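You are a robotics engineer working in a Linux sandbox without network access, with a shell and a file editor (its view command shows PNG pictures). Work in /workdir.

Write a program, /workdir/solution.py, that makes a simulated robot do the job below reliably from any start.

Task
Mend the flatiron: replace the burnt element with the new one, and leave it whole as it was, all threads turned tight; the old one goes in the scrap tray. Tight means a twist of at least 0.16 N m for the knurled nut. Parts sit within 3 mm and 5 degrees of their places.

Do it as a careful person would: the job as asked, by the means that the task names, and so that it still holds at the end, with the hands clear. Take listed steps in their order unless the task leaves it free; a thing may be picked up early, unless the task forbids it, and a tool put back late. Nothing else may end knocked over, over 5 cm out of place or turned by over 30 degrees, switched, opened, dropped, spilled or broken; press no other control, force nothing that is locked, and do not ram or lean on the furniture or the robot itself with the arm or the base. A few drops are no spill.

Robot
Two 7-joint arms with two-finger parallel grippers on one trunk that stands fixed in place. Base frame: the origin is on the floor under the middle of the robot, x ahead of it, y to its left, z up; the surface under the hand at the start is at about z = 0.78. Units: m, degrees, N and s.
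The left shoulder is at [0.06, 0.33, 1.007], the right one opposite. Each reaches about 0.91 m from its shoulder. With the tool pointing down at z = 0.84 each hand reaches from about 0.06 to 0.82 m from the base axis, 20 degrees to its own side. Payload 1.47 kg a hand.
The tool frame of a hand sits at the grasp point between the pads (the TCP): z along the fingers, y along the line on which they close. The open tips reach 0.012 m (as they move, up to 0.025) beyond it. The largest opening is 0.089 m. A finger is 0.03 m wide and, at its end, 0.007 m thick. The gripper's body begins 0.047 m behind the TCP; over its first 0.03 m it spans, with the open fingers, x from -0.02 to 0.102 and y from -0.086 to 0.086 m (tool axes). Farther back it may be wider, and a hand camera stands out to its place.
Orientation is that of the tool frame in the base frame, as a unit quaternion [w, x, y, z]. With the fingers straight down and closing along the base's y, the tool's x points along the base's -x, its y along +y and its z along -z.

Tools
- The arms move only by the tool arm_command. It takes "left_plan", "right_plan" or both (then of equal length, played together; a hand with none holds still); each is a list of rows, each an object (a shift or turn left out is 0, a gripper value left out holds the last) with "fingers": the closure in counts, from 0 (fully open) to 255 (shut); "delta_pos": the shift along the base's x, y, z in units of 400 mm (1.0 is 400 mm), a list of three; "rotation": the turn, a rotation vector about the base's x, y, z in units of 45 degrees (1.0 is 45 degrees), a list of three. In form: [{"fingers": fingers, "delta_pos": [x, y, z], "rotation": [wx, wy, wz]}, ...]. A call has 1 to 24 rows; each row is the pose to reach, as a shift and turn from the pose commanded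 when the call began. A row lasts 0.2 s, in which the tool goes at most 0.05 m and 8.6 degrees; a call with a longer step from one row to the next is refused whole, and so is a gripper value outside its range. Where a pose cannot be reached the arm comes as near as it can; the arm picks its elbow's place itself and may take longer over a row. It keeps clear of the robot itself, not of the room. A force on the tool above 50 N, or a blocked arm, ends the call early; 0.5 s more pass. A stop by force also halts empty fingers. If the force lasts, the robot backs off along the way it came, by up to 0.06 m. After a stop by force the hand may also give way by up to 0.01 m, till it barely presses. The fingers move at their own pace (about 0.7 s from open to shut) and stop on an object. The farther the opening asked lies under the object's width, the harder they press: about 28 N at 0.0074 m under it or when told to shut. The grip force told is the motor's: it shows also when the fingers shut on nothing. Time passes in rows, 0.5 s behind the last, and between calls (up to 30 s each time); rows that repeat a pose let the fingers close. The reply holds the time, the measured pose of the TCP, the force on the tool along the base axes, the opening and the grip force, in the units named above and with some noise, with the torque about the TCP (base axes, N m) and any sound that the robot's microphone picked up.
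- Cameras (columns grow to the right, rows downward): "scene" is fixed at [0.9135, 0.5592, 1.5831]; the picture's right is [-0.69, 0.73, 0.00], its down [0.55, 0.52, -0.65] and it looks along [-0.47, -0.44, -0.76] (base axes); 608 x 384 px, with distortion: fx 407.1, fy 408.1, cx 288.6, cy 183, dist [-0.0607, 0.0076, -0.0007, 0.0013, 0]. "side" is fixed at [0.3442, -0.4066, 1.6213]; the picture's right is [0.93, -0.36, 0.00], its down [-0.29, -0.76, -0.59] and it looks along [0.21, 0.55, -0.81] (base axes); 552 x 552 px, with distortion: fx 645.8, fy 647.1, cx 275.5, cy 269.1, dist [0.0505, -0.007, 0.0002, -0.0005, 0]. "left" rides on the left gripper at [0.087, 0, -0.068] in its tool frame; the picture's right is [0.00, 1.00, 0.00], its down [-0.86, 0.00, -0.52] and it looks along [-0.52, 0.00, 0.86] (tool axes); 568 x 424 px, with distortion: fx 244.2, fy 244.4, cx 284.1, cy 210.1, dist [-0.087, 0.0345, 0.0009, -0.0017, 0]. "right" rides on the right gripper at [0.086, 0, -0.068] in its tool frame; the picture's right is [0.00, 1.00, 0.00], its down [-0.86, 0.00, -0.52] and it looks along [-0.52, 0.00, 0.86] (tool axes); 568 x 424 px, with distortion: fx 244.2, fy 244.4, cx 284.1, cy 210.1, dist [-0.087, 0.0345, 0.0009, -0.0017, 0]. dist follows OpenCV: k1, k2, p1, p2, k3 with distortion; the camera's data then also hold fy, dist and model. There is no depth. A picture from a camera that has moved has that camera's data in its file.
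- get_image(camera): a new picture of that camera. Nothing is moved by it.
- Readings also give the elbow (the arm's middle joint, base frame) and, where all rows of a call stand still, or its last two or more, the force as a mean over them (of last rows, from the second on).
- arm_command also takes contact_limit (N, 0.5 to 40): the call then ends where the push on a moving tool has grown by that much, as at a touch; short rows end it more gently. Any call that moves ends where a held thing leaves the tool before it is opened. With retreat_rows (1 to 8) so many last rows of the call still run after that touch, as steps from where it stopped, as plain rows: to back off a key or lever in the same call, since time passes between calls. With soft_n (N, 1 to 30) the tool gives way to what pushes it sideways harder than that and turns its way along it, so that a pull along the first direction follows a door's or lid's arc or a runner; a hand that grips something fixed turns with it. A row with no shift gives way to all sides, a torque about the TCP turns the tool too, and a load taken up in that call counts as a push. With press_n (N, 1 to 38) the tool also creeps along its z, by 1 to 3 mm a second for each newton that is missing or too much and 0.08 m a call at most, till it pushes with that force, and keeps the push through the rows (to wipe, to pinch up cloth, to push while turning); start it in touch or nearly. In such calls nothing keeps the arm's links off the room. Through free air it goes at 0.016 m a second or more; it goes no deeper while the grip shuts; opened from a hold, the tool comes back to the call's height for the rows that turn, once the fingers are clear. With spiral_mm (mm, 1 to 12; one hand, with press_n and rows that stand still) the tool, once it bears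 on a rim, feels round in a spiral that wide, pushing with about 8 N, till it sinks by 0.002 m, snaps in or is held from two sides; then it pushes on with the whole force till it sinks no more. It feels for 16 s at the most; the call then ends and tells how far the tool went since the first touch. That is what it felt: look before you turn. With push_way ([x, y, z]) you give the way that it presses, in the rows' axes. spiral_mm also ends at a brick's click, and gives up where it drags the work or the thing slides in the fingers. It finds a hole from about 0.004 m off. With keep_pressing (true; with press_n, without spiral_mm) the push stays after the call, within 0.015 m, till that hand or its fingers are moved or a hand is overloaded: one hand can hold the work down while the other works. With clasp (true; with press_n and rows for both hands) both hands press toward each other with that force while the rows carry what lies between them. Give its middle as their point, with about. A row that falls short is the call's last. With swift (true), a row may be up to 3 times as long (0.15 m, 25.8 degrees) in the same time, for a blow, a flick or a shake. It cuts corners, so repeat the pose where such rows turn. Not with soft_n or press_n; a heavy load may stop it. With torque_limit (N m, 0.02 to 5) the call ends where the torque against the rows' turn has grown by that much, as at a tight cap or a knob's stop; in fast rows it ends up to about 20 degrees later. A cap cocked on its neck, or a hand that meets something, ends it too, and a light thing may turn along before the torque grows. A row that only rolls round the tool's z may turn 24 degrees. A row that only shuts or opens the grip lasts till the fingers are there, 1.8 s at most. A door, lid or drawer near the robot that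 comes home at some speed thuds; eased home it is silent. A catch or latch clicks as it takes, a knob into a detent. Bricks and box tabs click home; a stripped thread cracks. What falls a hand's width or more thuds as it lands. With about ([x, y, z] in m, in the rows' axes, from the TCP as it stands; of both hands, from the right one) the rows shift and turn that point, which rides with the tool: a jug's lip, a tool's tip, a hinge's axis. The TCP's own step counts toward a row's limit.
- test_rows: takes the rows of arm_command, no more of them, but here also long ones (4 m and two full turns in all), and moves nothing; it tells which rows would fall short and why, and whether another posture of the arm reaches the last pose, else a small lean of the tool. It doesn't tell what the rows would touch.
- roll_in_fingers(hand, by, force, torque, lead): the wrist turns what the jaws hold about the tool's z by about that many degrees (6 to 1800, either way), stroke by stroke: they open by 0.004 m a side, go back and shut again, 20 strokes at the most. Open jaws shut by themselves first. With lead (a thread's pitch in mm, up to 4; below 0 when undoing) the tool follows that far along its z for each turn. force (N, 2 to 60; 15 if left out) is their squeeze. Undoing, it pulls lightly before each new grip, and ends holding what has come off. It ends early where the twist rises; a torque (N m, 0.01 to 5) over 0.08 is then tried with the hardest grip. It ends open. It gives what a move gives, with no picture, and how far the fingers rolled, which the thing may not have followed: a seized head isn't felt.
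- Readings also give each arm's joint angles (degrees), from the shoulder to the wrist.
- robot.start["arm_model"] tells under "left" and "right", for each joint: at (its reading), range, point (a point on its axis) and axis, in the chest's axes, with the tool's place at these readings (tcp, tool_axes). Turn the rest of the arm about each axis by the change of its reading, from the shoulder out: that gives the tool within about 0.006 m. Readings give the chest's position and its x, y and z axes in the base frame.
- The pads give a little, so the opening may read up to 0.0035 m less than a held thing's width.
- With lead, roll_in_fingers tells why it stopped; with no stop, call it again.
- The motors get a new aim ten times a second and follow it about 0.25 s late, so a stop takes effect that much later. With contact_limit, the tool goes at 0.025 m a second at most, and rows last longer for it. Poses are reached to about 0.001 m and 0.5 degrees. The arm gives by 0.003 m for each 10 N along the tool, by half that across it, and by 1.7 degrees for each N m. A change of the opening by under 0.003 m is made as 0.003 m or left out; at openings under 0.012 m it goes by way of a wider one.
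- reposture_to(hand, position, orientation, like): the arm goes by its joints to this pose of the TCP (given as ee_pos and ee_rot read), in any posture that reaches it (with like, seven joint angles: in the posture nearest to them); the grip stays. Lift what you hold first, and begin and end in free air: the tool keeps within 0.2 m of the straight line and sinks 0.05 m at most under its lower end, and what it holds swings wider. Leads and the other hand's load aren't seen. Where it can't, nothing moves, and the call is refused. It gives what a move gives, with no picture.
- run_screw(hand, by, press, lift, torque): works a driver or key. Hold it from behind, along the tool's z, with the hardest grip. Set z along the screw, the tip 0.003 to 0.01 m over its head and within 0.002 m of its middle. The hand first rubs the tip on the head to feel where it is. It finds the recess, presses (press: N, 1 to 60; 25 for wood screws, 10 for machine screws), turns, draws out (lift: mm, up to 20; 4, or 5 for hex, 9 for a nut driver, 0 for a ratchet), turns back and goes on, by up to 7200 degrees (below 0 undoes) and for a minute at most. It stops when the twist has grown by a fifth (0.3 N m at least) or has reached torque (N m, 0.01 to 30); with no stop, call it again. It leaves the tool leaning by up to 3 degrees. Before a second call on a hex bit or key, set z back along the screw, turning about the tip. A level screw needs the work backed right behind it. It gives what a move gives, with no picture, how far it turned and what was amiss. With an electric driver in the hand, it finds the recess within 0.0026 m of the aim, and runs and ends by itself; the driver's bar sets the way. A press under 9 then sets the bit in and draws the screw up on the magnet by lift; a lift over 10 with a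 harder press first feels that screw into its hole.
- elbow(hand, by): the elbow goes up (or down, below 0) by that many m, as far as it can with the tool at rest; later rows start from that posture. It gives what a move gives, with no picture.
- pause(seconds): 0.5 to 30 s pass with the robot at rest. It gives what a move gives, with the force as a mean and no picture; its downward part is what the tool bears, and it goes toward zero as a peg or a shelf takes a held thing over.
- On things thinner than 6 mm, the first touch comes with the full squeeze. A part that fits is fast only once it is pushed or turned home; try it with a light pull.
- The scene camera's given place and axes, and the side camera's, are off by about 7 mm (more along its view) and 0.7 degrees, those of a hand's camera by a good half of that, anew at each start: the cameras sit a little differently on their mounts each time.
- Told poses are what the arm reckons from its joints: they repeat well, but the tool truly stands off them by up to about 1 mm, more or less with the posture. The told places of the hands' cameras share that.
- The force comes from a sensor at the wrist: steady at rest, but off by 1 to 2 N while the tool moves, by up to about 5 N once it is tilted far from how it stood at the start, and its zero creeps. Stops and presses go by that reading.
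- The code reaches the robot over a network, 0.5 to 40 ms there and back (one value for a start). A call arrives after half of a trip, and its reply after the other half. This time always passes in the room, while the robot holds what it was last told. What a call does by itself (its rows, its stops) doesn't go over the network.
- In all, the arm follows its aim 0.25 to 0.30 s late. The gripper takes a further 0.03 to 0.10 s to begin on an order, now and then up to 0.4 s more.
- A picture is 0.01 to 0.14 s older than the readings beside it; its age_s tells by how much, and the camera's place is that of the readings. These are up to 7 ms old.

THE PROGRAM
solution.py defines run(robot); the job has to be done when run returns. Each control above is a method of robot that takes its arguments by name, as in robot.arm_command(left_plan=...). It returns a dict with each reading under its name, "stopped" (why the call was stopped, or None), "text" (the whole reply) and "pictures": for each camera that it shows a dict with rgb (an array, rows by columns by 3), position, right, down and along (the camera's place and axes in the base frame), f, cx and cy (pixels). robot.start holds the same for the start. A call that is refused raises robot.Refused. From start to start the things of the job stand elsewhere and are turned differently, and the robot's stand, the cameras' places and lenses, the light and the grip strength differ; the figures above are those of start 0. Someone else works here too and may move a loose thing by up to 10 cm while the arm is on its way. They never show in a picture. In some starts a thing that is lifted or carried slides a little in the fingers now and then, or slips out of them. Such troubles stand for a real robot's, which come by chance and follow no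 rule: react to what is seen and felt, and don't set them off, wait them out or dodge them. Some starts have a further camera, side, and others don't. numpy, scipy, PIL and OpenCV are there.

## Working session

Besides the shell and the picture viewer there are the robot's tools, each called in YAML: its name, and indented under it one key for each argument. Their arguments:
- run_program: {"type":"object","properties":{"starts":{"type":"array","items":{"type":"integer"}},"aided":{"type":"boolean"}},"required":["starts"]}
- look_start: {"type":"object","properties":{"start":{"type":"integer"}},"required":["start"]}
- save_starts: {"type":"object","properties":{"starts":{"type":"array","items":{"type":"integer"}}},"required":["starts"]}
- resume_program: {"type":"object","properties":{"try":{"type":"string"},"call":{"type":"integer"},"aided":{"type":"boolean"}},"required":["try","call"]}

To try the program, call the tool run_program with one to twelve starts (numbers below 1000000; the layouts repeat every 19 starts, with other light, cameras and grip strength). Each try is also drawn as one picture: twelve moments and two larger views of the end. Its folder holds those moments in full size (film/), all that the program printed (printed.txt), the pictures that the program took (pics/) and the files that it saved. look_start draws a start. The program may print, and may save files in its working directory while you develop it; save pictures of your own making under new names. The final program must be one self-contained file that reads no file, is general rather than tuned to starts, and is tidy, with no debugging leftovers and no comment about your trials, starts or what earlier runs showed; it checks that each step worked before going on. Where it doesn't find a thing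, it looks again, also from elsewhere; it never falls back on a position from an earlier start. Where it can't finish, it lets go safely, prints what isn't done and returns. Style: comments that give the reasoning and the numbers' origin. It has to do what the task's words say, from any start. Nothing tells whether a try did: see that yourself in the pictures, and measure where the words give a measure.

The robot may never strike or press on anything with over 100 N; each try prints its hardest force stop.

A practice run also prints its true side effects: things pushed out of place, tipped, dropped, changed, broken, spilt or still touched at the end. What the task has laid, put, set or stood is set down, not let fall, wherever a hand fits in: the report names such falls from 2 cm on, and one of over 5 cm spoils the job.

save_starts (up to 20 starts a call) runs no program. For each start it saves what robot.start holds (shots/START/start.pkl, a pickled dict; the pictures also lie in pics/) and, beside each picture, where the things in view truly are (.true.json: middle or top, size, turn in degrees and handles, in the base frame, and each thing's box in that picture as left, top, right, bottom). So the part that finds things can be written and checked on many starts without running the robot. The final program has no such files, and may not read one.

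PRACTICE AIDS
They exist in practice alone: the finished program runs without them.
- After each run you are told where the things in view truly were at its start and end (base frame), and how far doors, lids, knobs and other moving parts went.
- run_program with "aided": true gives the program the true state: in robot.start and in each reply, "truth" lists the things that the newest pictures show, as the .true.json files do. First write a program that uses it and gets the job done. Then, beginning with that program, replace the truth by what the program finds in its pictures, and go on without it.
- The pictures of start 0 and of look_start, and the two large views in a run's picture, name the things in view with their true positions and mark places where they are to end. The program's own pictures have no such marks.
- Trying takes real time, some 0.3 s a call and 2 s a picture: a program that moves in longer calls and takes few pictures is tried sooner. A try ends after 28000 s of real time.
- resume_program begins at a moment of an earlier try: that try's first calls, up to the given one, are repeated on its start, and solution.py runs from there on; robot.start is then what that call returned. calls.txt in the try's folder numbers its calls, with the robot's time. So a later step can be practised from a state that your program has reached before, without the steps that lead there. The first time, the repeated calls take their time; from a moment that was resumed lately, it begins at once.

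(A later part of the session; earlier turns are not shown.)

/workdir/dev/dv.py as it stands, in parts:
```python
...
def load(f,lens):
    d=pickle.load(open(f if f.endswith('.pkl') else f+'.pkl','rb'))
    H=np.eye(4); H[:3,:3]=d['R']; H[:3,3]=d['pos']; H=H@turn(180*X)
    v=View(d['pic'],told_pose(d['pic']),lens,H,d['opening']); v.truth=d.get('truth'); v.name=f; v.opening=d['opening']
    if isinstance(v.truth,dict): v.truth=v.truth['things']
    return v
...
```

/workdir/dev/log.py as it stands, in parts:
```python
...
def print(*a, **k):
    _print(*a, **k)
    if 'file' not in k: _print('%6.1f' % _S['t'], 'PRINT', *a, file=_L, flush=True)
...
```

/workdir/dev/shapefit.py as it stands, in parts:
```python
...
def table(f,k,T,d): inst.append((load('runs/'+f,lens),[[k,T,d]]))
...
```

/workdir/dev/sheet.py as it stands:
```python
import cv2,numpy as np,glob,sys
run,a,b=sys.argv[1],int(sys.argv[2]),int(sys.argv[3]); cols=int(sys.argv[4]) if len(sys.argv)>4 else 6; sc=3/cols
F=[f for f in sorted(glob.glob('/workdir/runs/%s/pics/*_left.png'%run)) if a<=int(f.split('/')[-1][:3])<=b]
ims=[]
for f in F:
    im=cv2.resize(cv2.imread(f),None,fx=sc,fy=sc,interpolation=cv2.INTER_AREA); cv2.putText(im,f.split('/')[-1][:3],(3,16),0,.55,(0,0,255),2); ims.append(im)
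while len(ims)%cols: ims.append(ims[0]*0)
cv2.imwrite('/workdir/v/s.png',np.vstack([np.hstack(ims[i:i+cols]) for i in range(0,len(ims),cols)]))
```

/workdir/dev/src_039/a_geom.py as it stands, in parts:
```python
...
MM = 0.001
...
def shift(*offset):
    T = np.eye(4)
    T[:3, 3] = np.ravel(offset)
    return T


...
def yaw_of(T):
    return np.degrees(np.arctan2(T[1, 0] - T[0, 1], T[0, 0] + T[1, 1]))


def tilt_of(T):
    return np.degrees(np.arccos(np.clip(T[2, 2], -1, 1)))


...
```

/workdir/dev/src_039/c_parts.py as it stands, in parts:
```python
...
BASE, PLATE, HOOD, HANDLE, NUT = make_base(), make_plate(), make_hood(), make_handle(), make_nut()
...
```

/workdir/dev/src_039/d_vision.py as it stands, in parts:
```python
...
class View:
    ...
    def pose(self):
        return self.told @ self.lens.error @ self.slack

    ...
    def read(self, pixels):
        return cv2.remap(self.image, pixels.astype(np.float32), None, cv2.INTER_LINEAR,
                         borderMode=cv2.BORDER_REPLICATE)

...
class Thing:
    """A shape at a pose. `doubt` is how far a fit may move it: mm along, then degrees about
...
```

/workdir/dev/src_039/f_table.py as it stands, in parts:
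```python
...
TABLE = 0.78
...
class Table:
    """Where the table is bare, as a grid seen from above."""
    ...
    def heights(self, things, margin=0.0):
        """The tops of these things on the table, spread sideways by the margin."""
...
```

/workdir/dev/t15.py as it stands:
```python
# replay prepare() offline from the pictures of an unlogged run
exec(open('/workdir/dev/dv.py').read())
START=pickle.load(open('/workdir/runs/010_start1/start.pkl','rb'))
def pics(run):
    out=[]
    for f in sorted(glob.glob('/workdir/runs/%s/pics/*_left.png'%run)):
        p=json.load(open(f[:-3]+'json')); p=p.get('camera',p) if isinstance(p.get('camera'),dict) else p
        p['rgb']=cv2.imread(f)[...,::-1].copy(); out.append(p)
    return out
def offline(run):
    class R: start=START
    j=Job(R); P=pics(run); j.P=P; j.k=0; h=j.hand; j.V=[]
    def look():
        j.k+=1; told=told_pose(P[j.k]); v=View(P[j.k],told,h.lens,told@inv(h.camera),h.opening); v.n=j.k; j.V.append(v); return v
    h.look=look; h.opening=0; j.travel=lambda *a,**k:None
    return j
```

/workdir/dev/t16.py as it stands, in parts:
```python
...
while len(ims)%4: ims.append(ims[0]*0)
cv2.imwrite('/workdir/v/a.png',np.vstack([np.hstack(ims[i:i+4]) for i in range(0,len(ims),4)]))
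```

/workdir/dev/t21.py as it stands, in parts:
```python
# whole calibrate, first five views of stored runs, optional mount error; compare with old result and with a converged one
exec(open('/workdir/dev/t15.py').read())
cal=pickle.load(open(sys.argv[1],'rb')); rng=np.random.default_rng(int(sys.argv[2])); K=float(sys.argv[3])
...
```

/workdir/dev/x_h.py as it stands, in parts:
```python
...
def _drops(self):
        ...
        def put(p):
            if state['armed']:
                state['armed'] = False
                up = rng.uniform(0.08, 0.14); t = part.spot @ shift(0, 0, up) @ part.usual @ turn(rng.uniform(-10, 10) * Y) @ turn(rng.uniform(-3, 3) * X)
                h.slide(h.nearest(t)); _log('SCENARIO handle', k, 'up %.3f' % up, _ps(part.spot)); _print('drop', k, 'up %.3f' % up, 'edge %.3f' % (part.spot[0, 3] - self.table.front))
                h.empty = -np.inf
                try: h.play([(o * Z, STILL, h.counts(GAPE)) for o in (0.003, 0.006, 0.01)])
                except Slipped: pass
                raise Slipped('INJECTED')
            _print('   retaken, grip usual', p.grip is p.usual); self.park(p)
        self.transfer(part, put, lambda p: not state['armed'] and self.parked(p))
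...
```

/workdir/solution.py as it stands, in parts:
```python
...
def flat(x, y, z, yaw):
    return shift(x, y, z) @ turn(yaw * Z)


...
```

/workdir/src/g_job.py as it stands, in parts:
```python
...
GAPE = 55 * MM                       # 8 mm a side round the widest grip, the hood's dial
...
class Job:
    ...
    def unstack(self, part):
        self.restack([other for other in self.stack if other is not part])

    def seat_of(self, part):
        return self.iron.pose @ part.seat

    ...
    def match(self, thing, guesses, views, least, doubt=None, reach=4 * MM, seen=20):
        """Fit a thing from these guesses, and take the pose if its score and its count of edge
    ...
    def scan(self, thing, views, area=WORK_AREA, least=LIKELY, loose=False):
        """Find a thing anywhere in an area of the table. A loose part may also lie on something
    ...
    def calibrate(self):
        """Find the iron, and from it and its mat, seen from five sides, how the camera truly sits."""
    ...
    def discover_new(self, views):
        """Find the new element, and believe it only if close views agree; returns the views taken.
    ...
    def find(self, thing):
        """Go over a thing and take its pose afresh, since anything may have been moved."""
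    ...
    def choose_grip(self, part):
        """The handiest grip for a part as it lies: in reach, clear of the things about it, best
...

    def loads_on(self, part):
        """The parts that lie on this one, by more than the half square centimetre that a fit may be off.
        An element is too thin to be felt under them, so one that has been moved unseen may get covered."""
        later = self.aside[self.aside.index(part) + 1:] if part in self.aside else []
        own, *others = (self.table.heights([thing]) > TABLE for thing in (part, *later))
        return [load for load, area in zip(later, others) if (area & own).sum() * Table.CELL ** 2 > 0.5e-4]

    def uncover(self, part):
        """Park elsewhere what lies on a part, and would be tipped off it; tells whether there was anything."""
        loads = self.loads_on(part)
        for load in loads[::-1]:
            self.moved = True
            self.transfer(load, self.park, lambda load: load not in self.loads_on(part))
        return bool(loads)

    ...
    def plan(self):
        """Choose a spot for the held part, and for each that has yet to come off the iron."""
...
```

View /workdir/v/s.png

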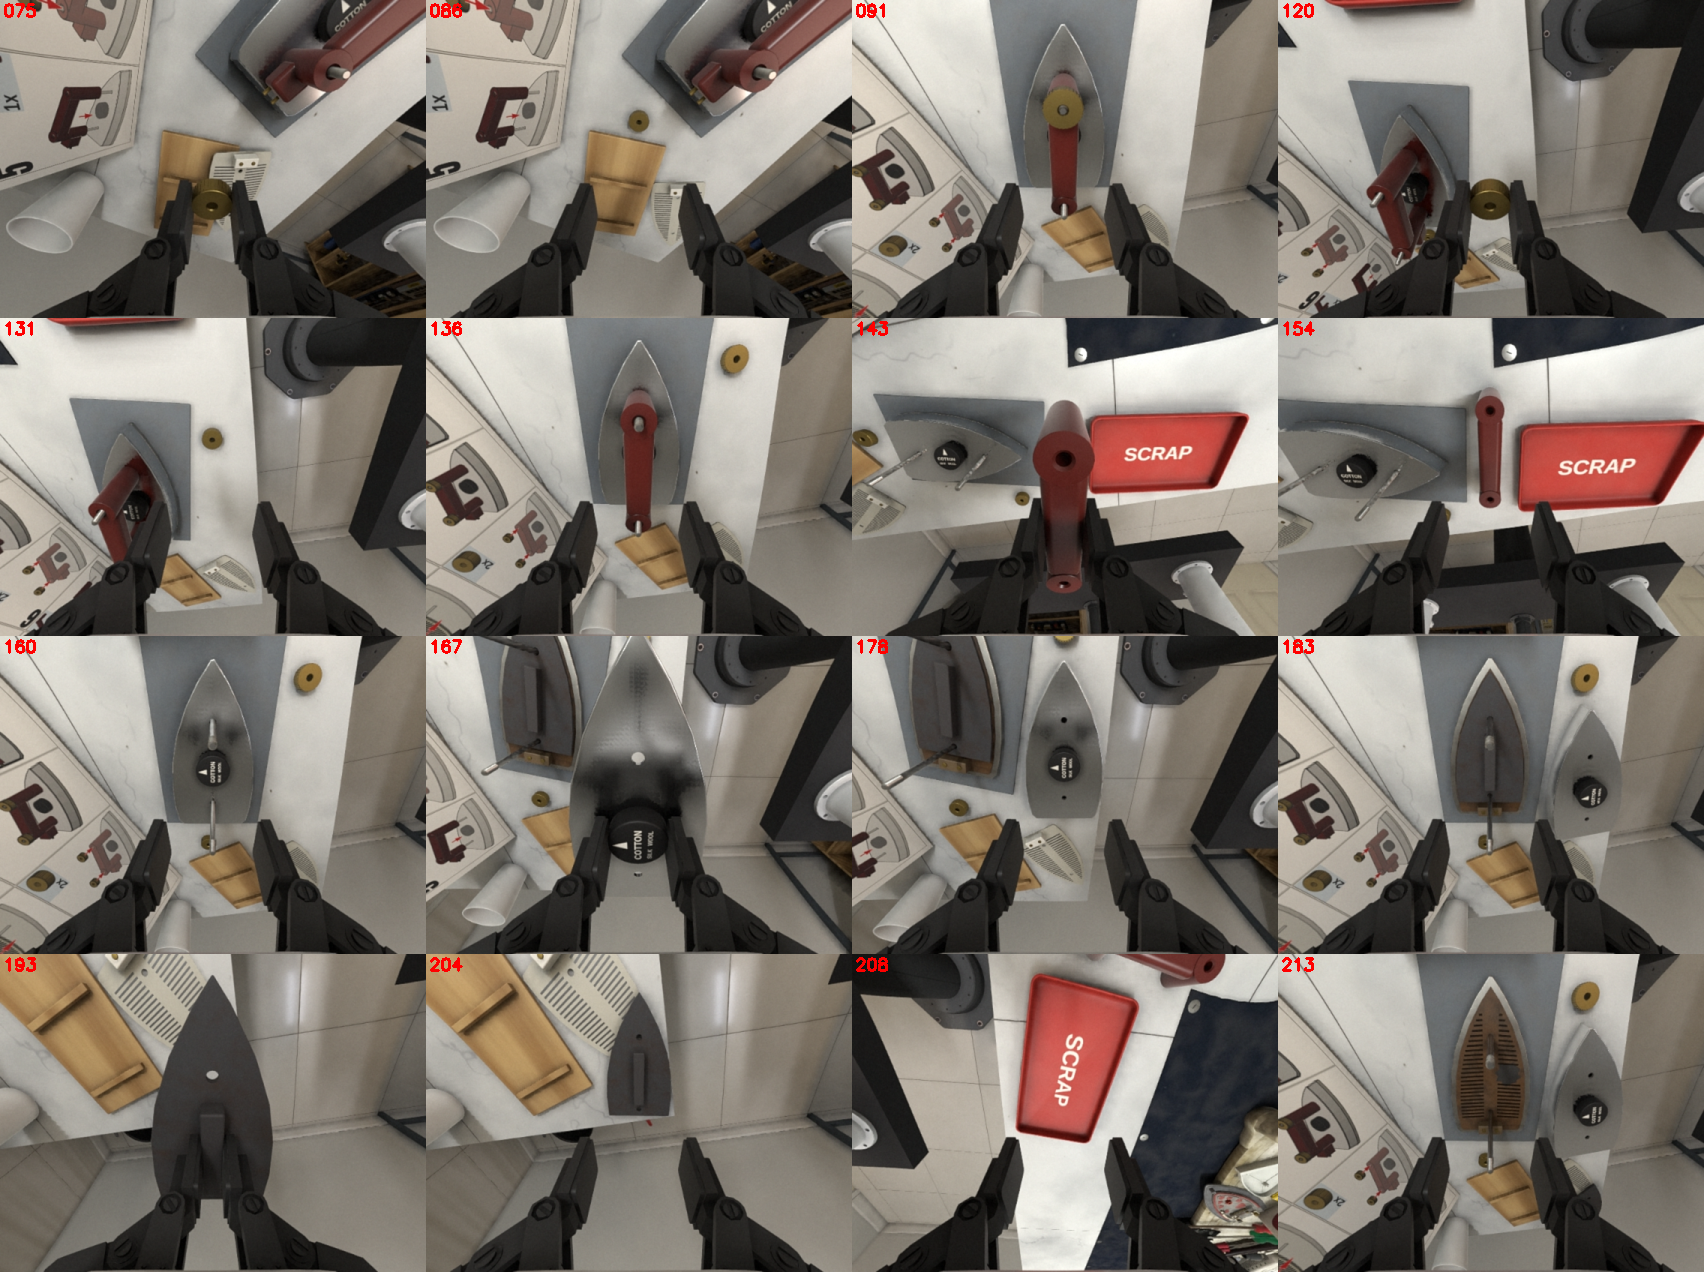

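```bash
cd /workdir && cat > dev/t29.py <<'P'
exec(open('/workdir/dev/t15.py').read())
run='040_start2074'
names=[int(f.split('/')[-1][:3]) for f in sorted(glob.glob('/workdir/runs/%s/pics/*_left.png'%run))]
j=offline(run); views=j.calibrate(); j.scan(j.tray,views[:2]); views+=j.discover_new(views[:2]); j.new.spot=j.new.pose
j.table=Table(views,j.mat,j.tray,j.new); j.hand.opening=GAPE
for p in j.stack: p.pose=j.seat_of(p)
j.plan()
ps=lambda T:'(%.0f %.0f %.0f | %.0f t%.0f)'%(*(1000*T[:3,3]),yaw_of(T),tilt_of(T))
print('new',ps(j.new.pose),[ps(p.spot) for p in j.nuts+j.covers])
def at(n): j.k=names.index(n)-1
for p,n in zip(j.nuts+j.covers,(86,131,154,178,204)):
    j.unstack(p); p.pose=p.spot; at(n); ok=j.match(p,[p.pose],[j.hand.look()],.3,reach=8*MM); print(p.shape.name,ok,ps(p.pose),[[l.shape.name for l in j.loads_on(q)] for q in j.aside])
j.unstack(j.burnt); j.burnt.pose=j.tray.pose@shift(0,0,.004)
at(252); j.find(j.new); print('new',ps(j.new.pose),[l.shape.name for l in j.loads_on(j.new)], 'cells',((j.table.heights([j.new])>TABLE)&(j.table.heights([j.plate])>TABLE)).sum())
print('grip usual',j.choose_grip(j.plate) is j.plate.usual)
j.held=j.plate; c=time.process_time()
args=[]; sp=j.table.spots; j.table.spots=lambda *a:(args.append(a[4:]),sp(*a))[1]
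j.plan(); print('plate to',ps(j.plate.spot),args[-1],time.process_time()-c,'front',j.table.front,'left',j.table.left)
tb=j.table; im=np.dstack([tb.bare*np.uint8(200)]*3); im[tb.heights([j.mat,j.tray,*j.aside])>TABLE]=(200,100,0); im[tb.heights([j.new])>TABLE]=(0,200,0); im[tb.heights([Thing(PLATE,j.plate.spot)])>TABLE]=(0,0,255)
cv2.imwrite('/workdir/v/a.png',cv2.resize(im,None,fx=2,fy=2))
P
timeout 250 python3 dev/t29.py
```

```text
new (557 404 790 | 115 t13) ['(653 315 780 | -60 t0)', '(488 97 780 | -100 t0)', '(608 -7 780 | -10 t0)', '(488 232 780 | -90 t0)', '(473 525 780 | -100 t0)']
nut True (651 314 780 | -60 t0) [[], []]
nut True (486 97 780 | -100 t0) [[], [], []]
handle True (607 -7 780 | -10 t0) [[], [], [], []]
hood True (486 233 780 | -90 t0) [[], [], [], [], []]
pressure plate True (472 526 780 | -100 t0) [[], [], [], [], [], []]
new (497 443 780 | 122 t0) ['pressure plate'] cells 578
grip usual True
plate to (480 570 780 | -10 t0) (0.003, 0.04, 1) 1.5241118160000013 front 0.43000000000000005 left 0.6025
```

View /workdir/v/a.png

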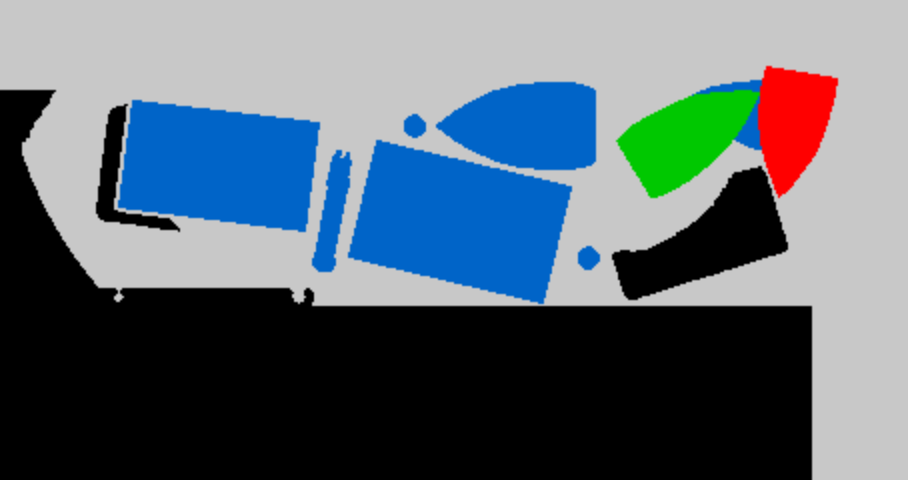

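```bash
cd /workdir && python3 - <<'P'
p='src/g_job.py'; s=open(p).read()
old=s[s.index("    def loads_on"):s.index("    def uncover")]
new='''    def loads_on(self, part):
        """The parts that lie on this one. An element is too thin to be felt under them, so one that
        has been moved unseen may get covered."""
        later = self.aside[self.aside.index(part) + 1:] if part in self.aside else []
        own, *others = (self.table.heights([thing]) > TABLE for thing in (part, *later))
        least = 20 * 3  # cells: edges that merely meet may share a row of them
        return [load for load, cells in zip(later, others) if (cells & own).sum() > least]

'''
new=new.replace("        least = 20 * 3  # cells: edges that merely meet may share a row of them\n","        touching = 24  # cells: edges that merely meet may share a row this long\n").replace("> least]","> touching]")
s=s.replace(old,new); open(p,'w').write(s)
P
./build.sh
cat > dev/t30.py <<'P'
import glob,os,sys,pickle,time,itertools
exec('\n'.join(open(f).read() for f in sorted(glob.glob('src/[a-g]_*.py'))))
D=pickle.load(open('/workdir/dev/plan_in.pkl','rb'))
class R: start=pickle.load(open('/workdir/runs/010_start1/start.pkl','rb'))
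rng=np.random.default_rng(0)
for L in [int(a) for a in sys.argv[1:]]:
    d=D[L]; j=Job(R); tb=j.table=Table.__new__(Table); vars(tb).update(d['tb'])
    for k in('mat','tray','new','iron'): getattr(j,k).pose=d[k]
    for p in j.stack: p.pose=j.seat_of(p)
    j.plan(); P=j.nuts+j.covers; worst=0; fired=0
    for p in P: j.unstack(p)
    for k in range(15):
        for p in P: p.pose=p.spot@flat(*rng.normal(0,.002,2),0,rng.normal(0,1.5))
        m=[tb.heights([p])>TABLE for p in j.aside]
        worst=max(worst,max((a&b).sum() for a,b in itertools.combinations(m,2)))
        fired+=any(j.loads_on(p) for p in j.aside+j.stack)
    print('L',L,'worst',worst,'fired',fired,flush=True)
P
(timeout 200 python3 dev/t30.py 0 1 2 3 4 5 6 7 8 > v/a.txt 2>&1 &); timeout 200 python3 dev/t30.py 9 10 11 12 13 14 15 16 17 18 > v/b.txt 2>&1; sleep 2; cat v/a.txt v/b.txt; diff dev/solution_039.py solution.py; awk 'length>120' solution.py
```

```text
1711 lines
L 0 worst 0 fired 0
L 1 worst 0 fired 0
L 2 worst 0 fired 0
L 3 worst 0 fired 0
L 4 worst 0 fired 0
L 5 worst 0 fired 0
L 6 worst 0 fired 0
L 7 worst 0 fired 0
L 8 worst 0 fired 0
L 9 worst 0 fired 0
L 10 worst 0 fired 0
L 11 worst 0 fired 0
L 12 worst 0 fired 0
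L 13 worst 0 fired 0
L 14 worst 0 fired 0
L 15 worst 0 fired 0
L 16 worst 0 fired 0
L 17 worst 0 fired 0
L 18 worst 0 fired 0
1303a1304
>             self.aside.sort(key=lambda other: other is part)  # what is let go last lies uppermost
1497a1499,1514
>     def loads_on(self, part):
>         """The parts that lie on this one. An element is too thin to be felt under them, so one that
>         has been moved unseen may get covered."""
>         later = self.aside[self.aside.index(part) + 1:] if part in self.aside else []
>         own, *others = (self.table.heights([thing]) > TABLE for thing in (part, *later))
>         touching = 24  # cells: edges that merely meet may share a row this long
>         return [load for load, cells in zip(later, others) if (cells & own).sum() > touching]
> 
>     def uncover(self, part):
>         """Park elsewhere what lies on a part, and would be tipped off it; tells whether there was anything."""
>         loads = self.loads_on(part)
>         for load in loads[::-1]:
>             self.moved = True
>             self.transfer(load, self.park, lambda load: load not in self.loads_on(part))
>         return bool(loads)
> 
1516a1534,1535
>                     if self.uncover(part):
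>                         continue
```

```bash
cd /workdir && cp solution.py dev/solution_041.py && rm -rf dev/src_041 && cp -r src dev/src_041
```

```text
(no output)
```

run_program:
  starts: [2074,2083,2084,2085,2086,2087,2088,2089,2090,2091,2092,2093]

```text
start 2074: the program ran to its end; ended at 887 s after 439 calls; force stops 0; side effects: none; picture: runs/041_start2074/film.png
truly, at the start (base frame, m): flatiron base middle [0.607, 0.152, 0.843], turned -104.0 degrees; new element middle [0.554, 0.41, 0.798], turned 114.0 degrees; chrome hood middle [0.607, 0.152, 0.812], turned -104.0 degrees; red flatiron handle middle [0.612, 0.171, 0.853], turned -104.0 degrees; knurled nut middle [0.621, 0.21, 0.894], turned -104.0 degrees; knurled nut middle [0.598, 0.113, 0.894], turned -104.0 degrees; scrap top [0.538, -0.157, 0.784], turned -98.0 degrees; scrap tray middle [0.538, -0.157, 0.791], turned -98.0 degrees
truly, at the end (base frame, m): flatiron base middle [0.606, 0.153, 0.843], turned -104.0 degrees; new element middle [0.605, 0.153, 0.8], turned -104.0 degrees; chrome hood middle [0.605, 0.152, 0.812], turned -104.0 degrees; red flatiron handle middle [0.61, 0.172, 0.853], turned -104.0 degrees; knurled nut middle [0.62, 0.21, 0.894], turned 62.0 degrees; knurled nut middle [0.596, 0.113, 0.894], turned 66.0 degrees; burnt element middle [0.536, -0.167, 0.792], turned -98.0 degrees; scrap top [0.538, -0.157, 0.784], turned -98.0 degrees; element rest middle [0.621, 0.443, 0.788], turned -73.0 degrees; grey silicone mat middle [0.608, 0.152, 0.782], turned -103.0 degrees
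The flatiron is mended, and the burnt element is in the scrap tray.

start 2083: the program ran to its end; ended at 1031 s after 513 calls; force stops 0; side effects: none; picture: runs/041_start2083/film.png
truly, at the start (base frame, m): flatiron base middle [0.584, 0.15, 0.843], turned -97.0 degrees; new element middle [0.602, 0.522, 0.804], turned 59.0 degrees; chrome hood middle [0.584, 0.15, 0.812], turned -97.0 degrees; red flatiron handle middle [0.587, 0.169, 0.853], turned -97.0 degrees; knurled nut middle [0.592, 0.209, 0.894], turned -97.0 degrees; knurled nut middle [0.579, 0.11, 0.894], turned -97.0 degrees; scrap top [0.578, -0.128, 0.784], turned -90.0 degrees; scrap tray middle [0.578, -0.128, 0.791], turned -90.0 degrees; grey silicone mat middle [0.584, 0.15, 0.782], turned -97.0 degrees
truly, at the end (base frame, m): flatiron base middle [0.583, 0.152, 0.843], turned -98.0 degrees; new element middle [0.583, 0.153, 0.8], turned -98.0 degrees; chrome hood middle [0.583, 0.153, 0.812], turned -98.0 degrees; red flatiron handle middle [0.586, 0.172, 0.853], turned -98.0 degrees; knurled nut middle [0.591, 0.211, 0.894], turned -158.0 degrees; knurled nut middle [0.578, 0.112, 0.894], turned 84.0 degrees; burnt element middle [0.579, -0.137, 0.792], turned -90.0 degrees; scrap top [0.578, -0.128, 0.784], turned -90.0 degrees; element rest middle [0.623, 0.454, 0.788], turned -99.0 degrees; grey silicone mat middle [0.584, 0.15, 0.782], turned -97.0 degrees
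truly, parts that move: large fibre router front antenna turns from 4 (shut) to 95 (open) degrees: 4.4 at the start, 4.4 to 4.4 on the way, 4.4 at the end; bit case lid turns from 0 (shut) to 165 (open) degrees: -0 at the start, -0 to -0 on the way, -0 at the end
nut: the fingers did not get round it
nut: the fingers did not get round it
The flatiron is mended, and the burnt element is in the scrap tray.

start 2084: the program ran to its end; ended at 1026 s after 508 calls; force stops 0; side effects: none; picture: runs/041_start2084/film.png
truly, at the start (base frame, m): flatiron base middle [0.59, 0.087, 0.843], turned -96.0 degrees; new element middle [0.565, 0.359, 0.802], turned 103.0 degrees; chrome hood middle [0.59, 0.087, 0.812], turned -96.0 degrees; red flatiron handle middle [0.592, 0.106, 0.853], turned -96.0 degrees; knurled nut middle [0.596, 0.146, 0.894], turned -96.0 degrees; knurled nut middle [0.586, 0.047, 0.894], turned -96.0 degrees; scrap top [0.572, -0.211, 0.784], turned -76.0 degrees; scrap tray middle [0.572, -0.211, 0.791], turned -76.0 degrees; grey silicone mat middle [0.59, 0.087, 0.782], turned -96.0 degrees
truly, at the end (base frame, m): flatiron base middle [0.59, 0.088, 0.843], turned -96.0 degrees; new element middle [0.589, 0.089, 0.8], turned -96.0 degrees; chrome hood middle [0.59, 0.088, 0.812], turned -96.0 degrees; red flatiron handle middle [0.592, 0.108, 0.853], turned -96.0 degrees; knurled nut middle [0.596, 0.148, 0.894], turned 84.0 degrees; knurled nut middle [0.586, 0.048, 0.894], turned 90.0 degrees; burnt element middle [0.575, -0.224, 0.792], turned -76.0 degrees; scrap top [0.572, -0.211, 0.784], turned -76.0 degrees; element rest middle [0.619, 0.357, 0.788], turned -80.0 degrees
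truly, parts that move: large fibre router front antenna turns from 4 (shut) to 95 (open) degrees: 4.4 at the start, 4.4 to 4.4 on the way, 4.4 at the end
pressure plate: it did not come to rest on its seat
hood: it slipped out of the fingers
The flatiron is mended, and the burnt element is in the scrap tray.

start 2085: the program ran to its end; ended at 867 s after 438 calls; force stops 0; side effects: none; picture: runs/041_start2085/film.png
truly, at the start (base frame, m): flatiron base middle [0.572, 0.194, 0.843], turned -93.0 degrees; new element middle [0.567, 0.517, 0.798], turned -154.0 degrees; chrome hood middle [0.572, 0.194, 0.812], turned -93.0 degrees; red flatiron handle middle [0.573, 0.213, 0.853], turned -93.0 degrees; knurled nut middle [0.575, 0.253, 0.894], turned -93.0 degrees; knurled nut middle [0.57, 0.153, 0.894], turned -93.0 degrees; scrap top [0.579, -0.135, 0.784], turned -92.0 degrees; scrap tray middle [0.579, -0.135, 0.791], turned -92.0 degrees; grey silicone mat middle [0.572, 0.194, 0.782], turned -93.0 degrees; element rest middle [0.66, 0.452, 0.788], turned -89.0 degrees
truly, at the end (base frame, m): flatiron base middle [0.572, 0.195, 0.843], turned -94.0 degrees; new element middle [0.571, 0.196, 0.8], turned -94.0 degrees; chrome hood middle [0.572, 0.195, 0.812], turned -93.0 degrees; red flatiron handle middle [0.573, 0.215, 0.853], turned -93.0 degrees; knurled nut middle [0.576, 0.254, 0.894], turned 75.0 degrees; knurled nut middle [0.569, 0.155, 0.894], turned 84.0 degrees; burnt element middle [0.58, -0.143, 0.792], turned -92.0 degrees; scrap top [0.579, -0.135, 0.784], turned -92.0 degrees; grey silicone mat middle [0.572, 0.194, 0.782], turned -93.0 degrees; element rest middle [0.66, 0.452, 0.788], turned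 -89.0 degrees
truly, parts that move: large fibre router front antenna turns from 4 (shut) to 95 (open) degrees: 4.4 at the start, 4.4 to 4.4 on the way, 4.4 at the end
The flatiron is mended, and the burnt element is in the scrap tray.

start 2086: the program ran to its end; ended at 891 s after 451 calls; force stops 0; side effects: none; picture: runs/041_start2086/film.png
truly, at the start (base frame, m): flatiron base middle [0.663, 0.079, 0.843], turned -80.0 degrees; new element middle [0.663, 0.438, 0.804], turned 98.0 degrees; chrome hood middle [0.663, 0.079, 0.812], turned -80.0 degrees; red flatiron handle middle [0.66, 0.097, 0.853], turned -80.0 degrees; knurled nut middle [0.654, 0.137, 0.894], turned -80.0 degrees; knurled nut middle [0.67, 0.039, 0.894], turned -80.0 degrees; scrap top [0.652, -0.202, 0.784], turned -87.0 degrees
truly, at the end (base frame, m): flatiron base middle [0.661, 0.08, 0.843], turned -80.0 degrees; new element middle [0.662, 0.08, 0.8], turned -80.0 degrees; chrome hood middle [0.661, 0.079, 0.812], turned -80.0 degrees; red flatiron handle middle [0.658, 0.099, 0.853], turned -80.0 degrees; knurled nut middle [0.651, 0.138, 0.894], turned 112.0 degrees; knurled nut middle [0.668, 0.04, 0.894], turned 123.0 degrees; burnt element middle [0.654, -0.215, 0.792], turned -87.0 degrees; scrap top [0.652, -0.203, 0.784], turned -87.0 degrees; element rest middle [0.707, 0.399, 0.788], turned -60.0 degrees
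truly, parts that move: large fibre router front antenna turns from 4 (shut) to 95 (open) degrees: 4.4 at the start, 4.4 to 4.4 on the way, 4.4 at the end
The flatiron is mended, and the burnt element is in the scrap tray.

start 2087: the program ran to its end; ended at 891 s after 438 calls; force stops 0; side effects: none; picture: runs/041_start2087/film.png
truly, at the start (base frame, m): flatiron base middle [0.503, 0.144, 0.843], turned -97.0 degrees; new element middle [0.556, 0.356, 0.802], turned -27.0 degrees; chrome hood middle [0.503, 0.144, 0.812], turned -97.0 degrees; red flatiron handle middle [0.505, 0.163, 0.853], turned -97.0 degrees; knurled nut middle [0.51, 0.203, 0.894], turned -97.0 degrees; knurled nut middle [0.498, 0.103, 0.894], turned -97.0 degrees; scrap top [0.517, -0.143, 0.784], turned -98.0 degrees; grey silicone mat middle [0.503, 0.144, 0.782], turned -97.0 degrees; element rest middle [0.581, 0.42, 0.788], turned -94.0 degrees; scrap tray middle [0.517, -0.143, 0.791], turned -98.0 degrees
truly, at the end (base frame, m): flatiron base middle [0.503, 0.145, 0.843], turned -97.0 degrees; new element middle [0.502, 0.145, 0.8], turned -97.0 degrees; chrome hood middle [0.502, 0.144, 0.812], turned -97.0 degrees; red flatiron handle middle [0.505, 0.164, 0.853], turned -97.0 degrees; knurled nut middle [0.509, 0.204, 0.894], turned 75.0 degrees; knurled nut middle [0.498, 0.104, 0.894], turned 92.0 degrees; burnt element middle [0.516, -0.153, 0.792], turned -98.0 degrees; scrap top [0.517, -0.143, 0.784], turned -98.0 degrees; element rest middle [0.581, 0.42, 0.788], turned -94.0 degrees; grey silicone mat middle [0.503, 0.144, 0.782], turned -97.0 degrees
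truly, parts that move: large fibre router front antenna turns from 4 (shut) to 95 (open) degrees: 4.4 at the start, 4.4 to 4.4 on the way, 4.4 at the end; bit case lid turns from 0 (shut) to 165 (open) degrees: -0 at the start, -0 to -0 on the way, -0 at the end
The flatiron is mended, and the burnt element is in the scrap tray.

start 2088: the program ran to its end; ended at 1605 s after 733 calls; force stops 0; side effects: di nut1 on the floor; picture: runs/041_start2088/film.png
truly, at the start (base frame, m): flatiron base middle [0.683, 0.251, 0.843], turned -79.0 degrees; new element middle [0.683, 0.526, 0.803], turned 55.0 degrees; chrome hood middle [0.683, 0.251, 0.812], turned -79.0 degrees; red flatiron handle middle [0.679, 0.269, 0.853], turned -79.0 degrees; knurled nut middle [0.671, 0.309, 0.894], turned -79.0 degrees; knurled nut middle [0.691, 0.211, 0.894], turned -79.0 degrees; scrap top [0.631, -0.085, 0.784], turned -95.0 degrees; scrap tray middle [0.631, -0.085, 0.791], turned -95.0 degrees
truly, at the end (base frame, m): flatiron base middle [0.681, 0.251, 0.843], turned -79.0 degrees; new element middle [0.681, 0.252, 0.8], turned -80.0 degrees; chrome hood middle [0.681, 0.251, 0.812], turned -80.0 degrees; red flatiron handle middle [0.678, 0.271, 0.853], turned -80.0 degrees; knurled nut middle [0.67, 0.31, 0.894], turned 99.0 degrees; knurled nut middle [0.15, 0.155, 0.006], turned -99.0 degrees; burnt element middle [0.631, -0.095, 0.792], turned -94.0 degrees; scrap top [0.631, -0.085, 0.784], turned -95.0 degrees; grey silicone mat middle [0.683, 0.251, 0.782], turned -79.0 degrees
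pressure plate: it did not come to rest on its seat
handle: it hangs too crookedly in the fingers
nut: it slipped out of the fingers
nut: the fingers did not get round it
nut: the fingers did not get round it
nut: the fingers did not get round it
nut: the fingers did not get round it
nut: the fingers did not get round it
nut: the fingers did not get round it
nut: the fingers did not get round it
nut: the fingers did not get round it
nut: the fingers did not get round it
Stopped: the nut could not be put in its place. Not done: screwing a nut on.

start 2089: the program ran to its end; ended at 962 s after 505 calls; force stops 0; side effects: none; picture: runs/041_start2089/film.png
truly, at the start (base frame, m): flatiron base middle [0.603, 0.23, 0.843], turned -103.0 degrees; new element middle [0.631, 0.565, 0.804], turned 112.0 degrees; chrome hood middle [0.603, 0.23, 0.812], turned -103.0 degrees; red flatiron handle middle [0.607, 0.248, 0.853], turned -103.0 degrees; knurled nut middle [0.616, 0.288, 0.894], turned -103.0 degrees; knurled nut middle [0.593, 0.19, 0.894], turned -103.0 degrees; scrap top [0.63, -0.077, 0.784], turned -92.0 degrees; scrap tray middle [0.63, -0.077, 0.791], turned -92.0 degrees; grey silicone mat middle [0.603, 0.23, 0.782], turned -103.0 degrees
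truly, at the end (base frame, m): flatiron base middle [0.603, 0.229, 0.843], turned -103.0 degrees; new element middle [0.604, 0.229, 0.8], turned -103.0 degrees; chrome hood middle [0.604, 0.228, 0.812], turned -103.0 degrees; red flatiron handle middle [0.608, 0.247, 0.853], turned -103.0 degrees; knurled nut middle [0.617, 0.287, 0.894], turned 54.0 degrees; knurled nut middle [0.594, 0.189, 0.894], turned 64.0 degrees; burnt element middle [0.631, -0.086, 0.792], turned -92.0 degrees; scrap top [0.63, -0.077, 0.784], turned -92.0 degrees; grey silicone mat middle [0.603, 0.23, 0.782], turned -103.0 degrees; element rest middle [0.66, 0.515, 0.788], turned -71.0 degrees
truly, parts that move: large fibre router front antenna turns from 4 (shut) to 95 (open) degrees: 4.4 at the start, 4.4 to 4.4 on the way, 4.4 at the end; bit case lid turns from 0 (shut) to 165 (open) degrees: -0 at the start, -0 to -0 on the way, -0 at the end
The flatiron is mended, and the burnt element is in the scrap tray.

start 2090: the program ran to its end; ended at 884 s after 442 calls; force stops 0; side effects: none; picture: runs/041_start2090/film.png
truly, at the start (base frame, m): flatiron base middle [0.539, 0.17, 0.843], turned -91.0 degrees; new element middle [0.489, 0.404, 0.8], turned 176.0 degrees; chrome hood middle [0.539, 0.17, 0.812], turned -91.0 degrees; red flatiron handle middle [0.54, 0.189, 0.853], turned -91.0 degrees; knurled nut middle [0.54, 0.23, 0.894], turned -91.0 degrees; knurled nut middle [0.538, 0.13, 0.894], turned -91.0 degrees; scrap top [0.537, -0.113, 0.784], turned -91.0 degrees; scrap tray middle [0.537, -0.113, 0.791], turned -91.0 degrees; grey silicone mat middle [0.539, 0.17, 0.782], turned -91.0 degrees; element rest middle [0.553,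 0.438, 0.788], turned -65.0 degrees
truly, at the end (base frame, m): flatiron base middle [0.538, 0.171, 0.843], turned -92.0 degrees; new element middle [0.538, 0.172, 0.8], turned -92.0 degrees; chrome hood middle [0.538, 0.171, 0.812], turned -92.0 degrees; red flatiron handle middle [0.539, 0.191, 0.853], turned -92.0 degrees; knurled nut middle [0.54, 0.231, 0.894], turned 76.0 degrees; knurled nut middle [0.537, 0.131, 0.894], turned 96.0 degrees; burnt element middle [0.538, -0.122, 0.792], turned -91.0 degrees; scrap top [0.537, -0.113, 0.784], turned -91.0 degrees; element rest middle [0.553, 0.438, 0.788], turned -65.0 degrees; grey silicone mat middle [0.539, 0.17, 0.782], turned -91.0 degrees
truly, parts that move: large fibre router front antenna turns from 4 (shut) to 95 (open) degrees: 4.4 at the start, 4.4 to 4.4 on the way, 4.4 at the end
The flatiron is mended, and the burnt element is in the scrap tray.

start 2091: the program ran to its end; ended at 883 s after 438 calls; force stops 0; side effects: none; picture: runs/041_start2091/film.png
truly, at the start (base frame, m): flatiron base middle [0.667, 0.179, 0.843], turned -81.0 degrees; new element middle [0.609, 0.426, 0.801], turned 139.0 degrees; chrome hood middle [0.667, 0.179, 0.812], turned -81.0 degrees; red flatiron handle middle [0.664, 0.198, 0.853], turned -81.0 degrees; knurled nut middle [0.657, 0.238, 0.894], turned -81.0 degrees; knurled nut middle [0.674, 0.139, 0.894], turned -81.0 degrees; scrap top [0.628, -0.099, 0.784], turned -80.0 degrees; element rest middle [0.666, 0.492, 0.788], turned -87.0 degrees; grey silicone mat middle [0.667, 0.179, 0.782], turned -81.0 degrees; scrap tray middle [0.628, -0.099, 0.791], turned -80.0 degrees
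truly, at the end (base frame, m): flatiron base middle [0.667, 0.179, 0.843], turned -81.0 degrees; new element middle [0.666, 0.179, 0.8], turned -81.0 degrees; chrome hood middle [0.666, 0.179, 0.812], turned -81.0 degrees; red flatiron handle middle [0.663, 0.199, 0.853], turned -81.0 degrees; knurled nut middle [0.657, 0.238, 0.894], turned 102.0 degrees; knurled nut middle [0.673, 0.139, 0.894], turned 107.0 degrees; burnt element middle [0.629, -0.108, 0.792], turned -80.0 degrees; scrap top [0.628, -0.099, 0.784], turned -80.0 degrees; element rest middle [0.666, 0.492, 0.788], turned -87.0 degrees
truly, parts that move: large fibre router front antenna turns from 4 (shut) to 95 (open) degrees: 4.4 at the start, 4.4 to 4.4 on the way, 4.4 at the end
The flatiron is mended, and the burnt element is in the scrap tray.

start 2092: the program ran to its end; ended at 1008 s after 515 calls; force stops 0; side effects: none; picture: runs/041_start2092/film.png
truly, at the start (base frame, m): flatiron base middle [0.731, 0.202, 0.843], turned -93.0 degrees; new element middle [0.701, 0.558, 0.804], turned 164.0 degrees; chrome hood middle [0.731, 0.202, 0.812], turned -93.0 degrees; red flatiron handle middle [0.732, 0.221, 0.853], turned -93.0 degrees; knurled nut middle [0.734, 0.262, 0.894], turned -93.0 degrees; knurled nut middle [0.729, 0.162, 0.894], turned -93.0 degrees; scrap top [0.692, -0.136, 0.784], turned -76.0 degrees
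truly, at the end (base frame, m): flatiron base middle [0.713, 0.207, 0.843], turned -93.0 degrees; new element middle [0.713, 0.208, 0.8], turned -93.0 degrees; chrome hood middle [0.713, 0.207, 0.812], turned -93.0 degrees; red flatiron handle middle [0.714, 0.227, 0.853], turned -93.0 degrees; knurled nut middle [0.716, 0.266, 0.894], turned 73.0 degrees; knurled nut middle [0.711, 0.167, 0.894], turned 83.0 degrees; burnt element middle [0.694, -0.148, 0.792], turned -76.0 degrees; scrap top [0.692, -0.136, 0.784], turned -76.0 degrees
truly, parts that move: large fibre router front antenna turns from 4 (shut) to 95 (open) degrees: 4.4 at the start, 4.4 to 4.4 on the way, 4.4 at the end
nut: the fingers did not get round it
The flatiron is mended, and the burnt element is in the scrap tray.

start 2093: the program ran to its end; ended at 885 s after 445 calls; force stops 0; side effects: none; picture: runs/041_start2093/film.png
truly, at the start (base frame, m): flatiron base middle [0.607, 0.152, 0.843], turned -104.0 degrees; new element middle [0.554, 0.41, 0.798], turned 114.0 degrees; chrome hood middle [0.607, 0.152, 0.812], turned -104.0 degrees; red flatiron handle middle [0.612, 0.171, 0.853], turned -104.0 degrees; knurled nut middle [0.621, 0.21, 0.894], turned -104.0 degrees; knurled nut middle [0.598, 0.113, 0.894], turned -104.0 degrees; scrap top [0.538, -0.157, 0.784], turned -98.0 degrees; grey silicone mat middle [0.607, 0.152, 0.782], turned -104.0 degrees; scrap tray middle [0.538, -0.157, 0.791], turned -98.0 degrees; element rest middle [0.621, 0.443, 0.788], turned -73.0 degrees
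truly, at the end (base frame, m): flatiron base middle [0.614, 0.149, 0.843], turned -96.0 degrees; new element middle [0.615, 0.15, 0.8], turned -97.0 degrees; chrome hood middle [0.615, 0.149, 0.812], turned -96.0 degrees; red flatiron handle middle [0.617, 0.168, 0.853], turned -96.0 degrees; knurled nut middle [0.621, 0.208, 0.894], turned 59.0 degrees; knurled nut middle [0.61, 0.109, 0.894], turned 77.0 degrees; burnt element middle [0.537, -0.164, 0.792], turned -98.0 degrees; scrap top [0.538, -0.157, 0.784], turned -98.0 degrees; element rest middle [0.621, 0.443, 0.788], turned -73.0 degrees; grey silicone mat middle [0.607, 0.152, 0.782], turned -104.0 degrees
The flatiron is mended, and the burnt element is in the scrap tray.
```

```bash
cd /workdir; cat dev/x_m.py; grep -n "def run" -A22 dev/log.py; ls runs/041_start2088/pics/*_left.png | sed 's/.*\///; s/_left.png//' | tr '\n' ' '; python3 dev/sheet.py 041_start2088 455 560 5
```

```text
# after the job: measure the twist that it takes to loosen each nut again (zero taken with open fingers)
_stepsm = Job.steps
def _measure(job):
    job.find(job.iron)
    for nut in job.nuts:
        h = job.hand; f = h.fingers; z = []
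        h.fingers = lambda o: (z.append(h.twist), f(o))
        job.take_nut(nut, -90); h.fingers = f; zero = z[-1]; tw = []
        h.rise(-2 * MM)
        for _ in range(16): h.roll(2, 0, pace=1); tw.append(zero - h.twist)
        _print('loosening twist max %.2f' % max(tw), ' '.join('%d' % round(100 * t) for t in tw)); job.release()
Job.steps = lambda self: _stepsm(self) + [('measuring', partial(_measure, self))]
76:def run(robot):
77-    try: _run(robot)
78-    except Exception: _log(traceback.format_exc()); _print(traceback.format_exc()[-300:])
79-    _print('end t', _S['t'], 'pictures', _S['n'])
000 006 010 014 018 021 025 029 033 039 043 076 087 093 122 133 139 146 157 162 170 181 186 196 207 211 216 229 240 245 250 255 266 270 281 284 289 297 302 309 321 324 327 332 343 347 356 359 364 372 378 386 389 394 403 406 417 420 423 428 438 443 450 453 459 468 472 478 512 517 527 530 533 537 540 544 558 561 564 568 581 584 587 590 593 597 611 614 617 620 623 628 642 645 648 651 654 659 672 675 678 681 684 689 703 706 709 712 715 720 732 735 738 741 744 748 762 765 768 771 774 778 
```

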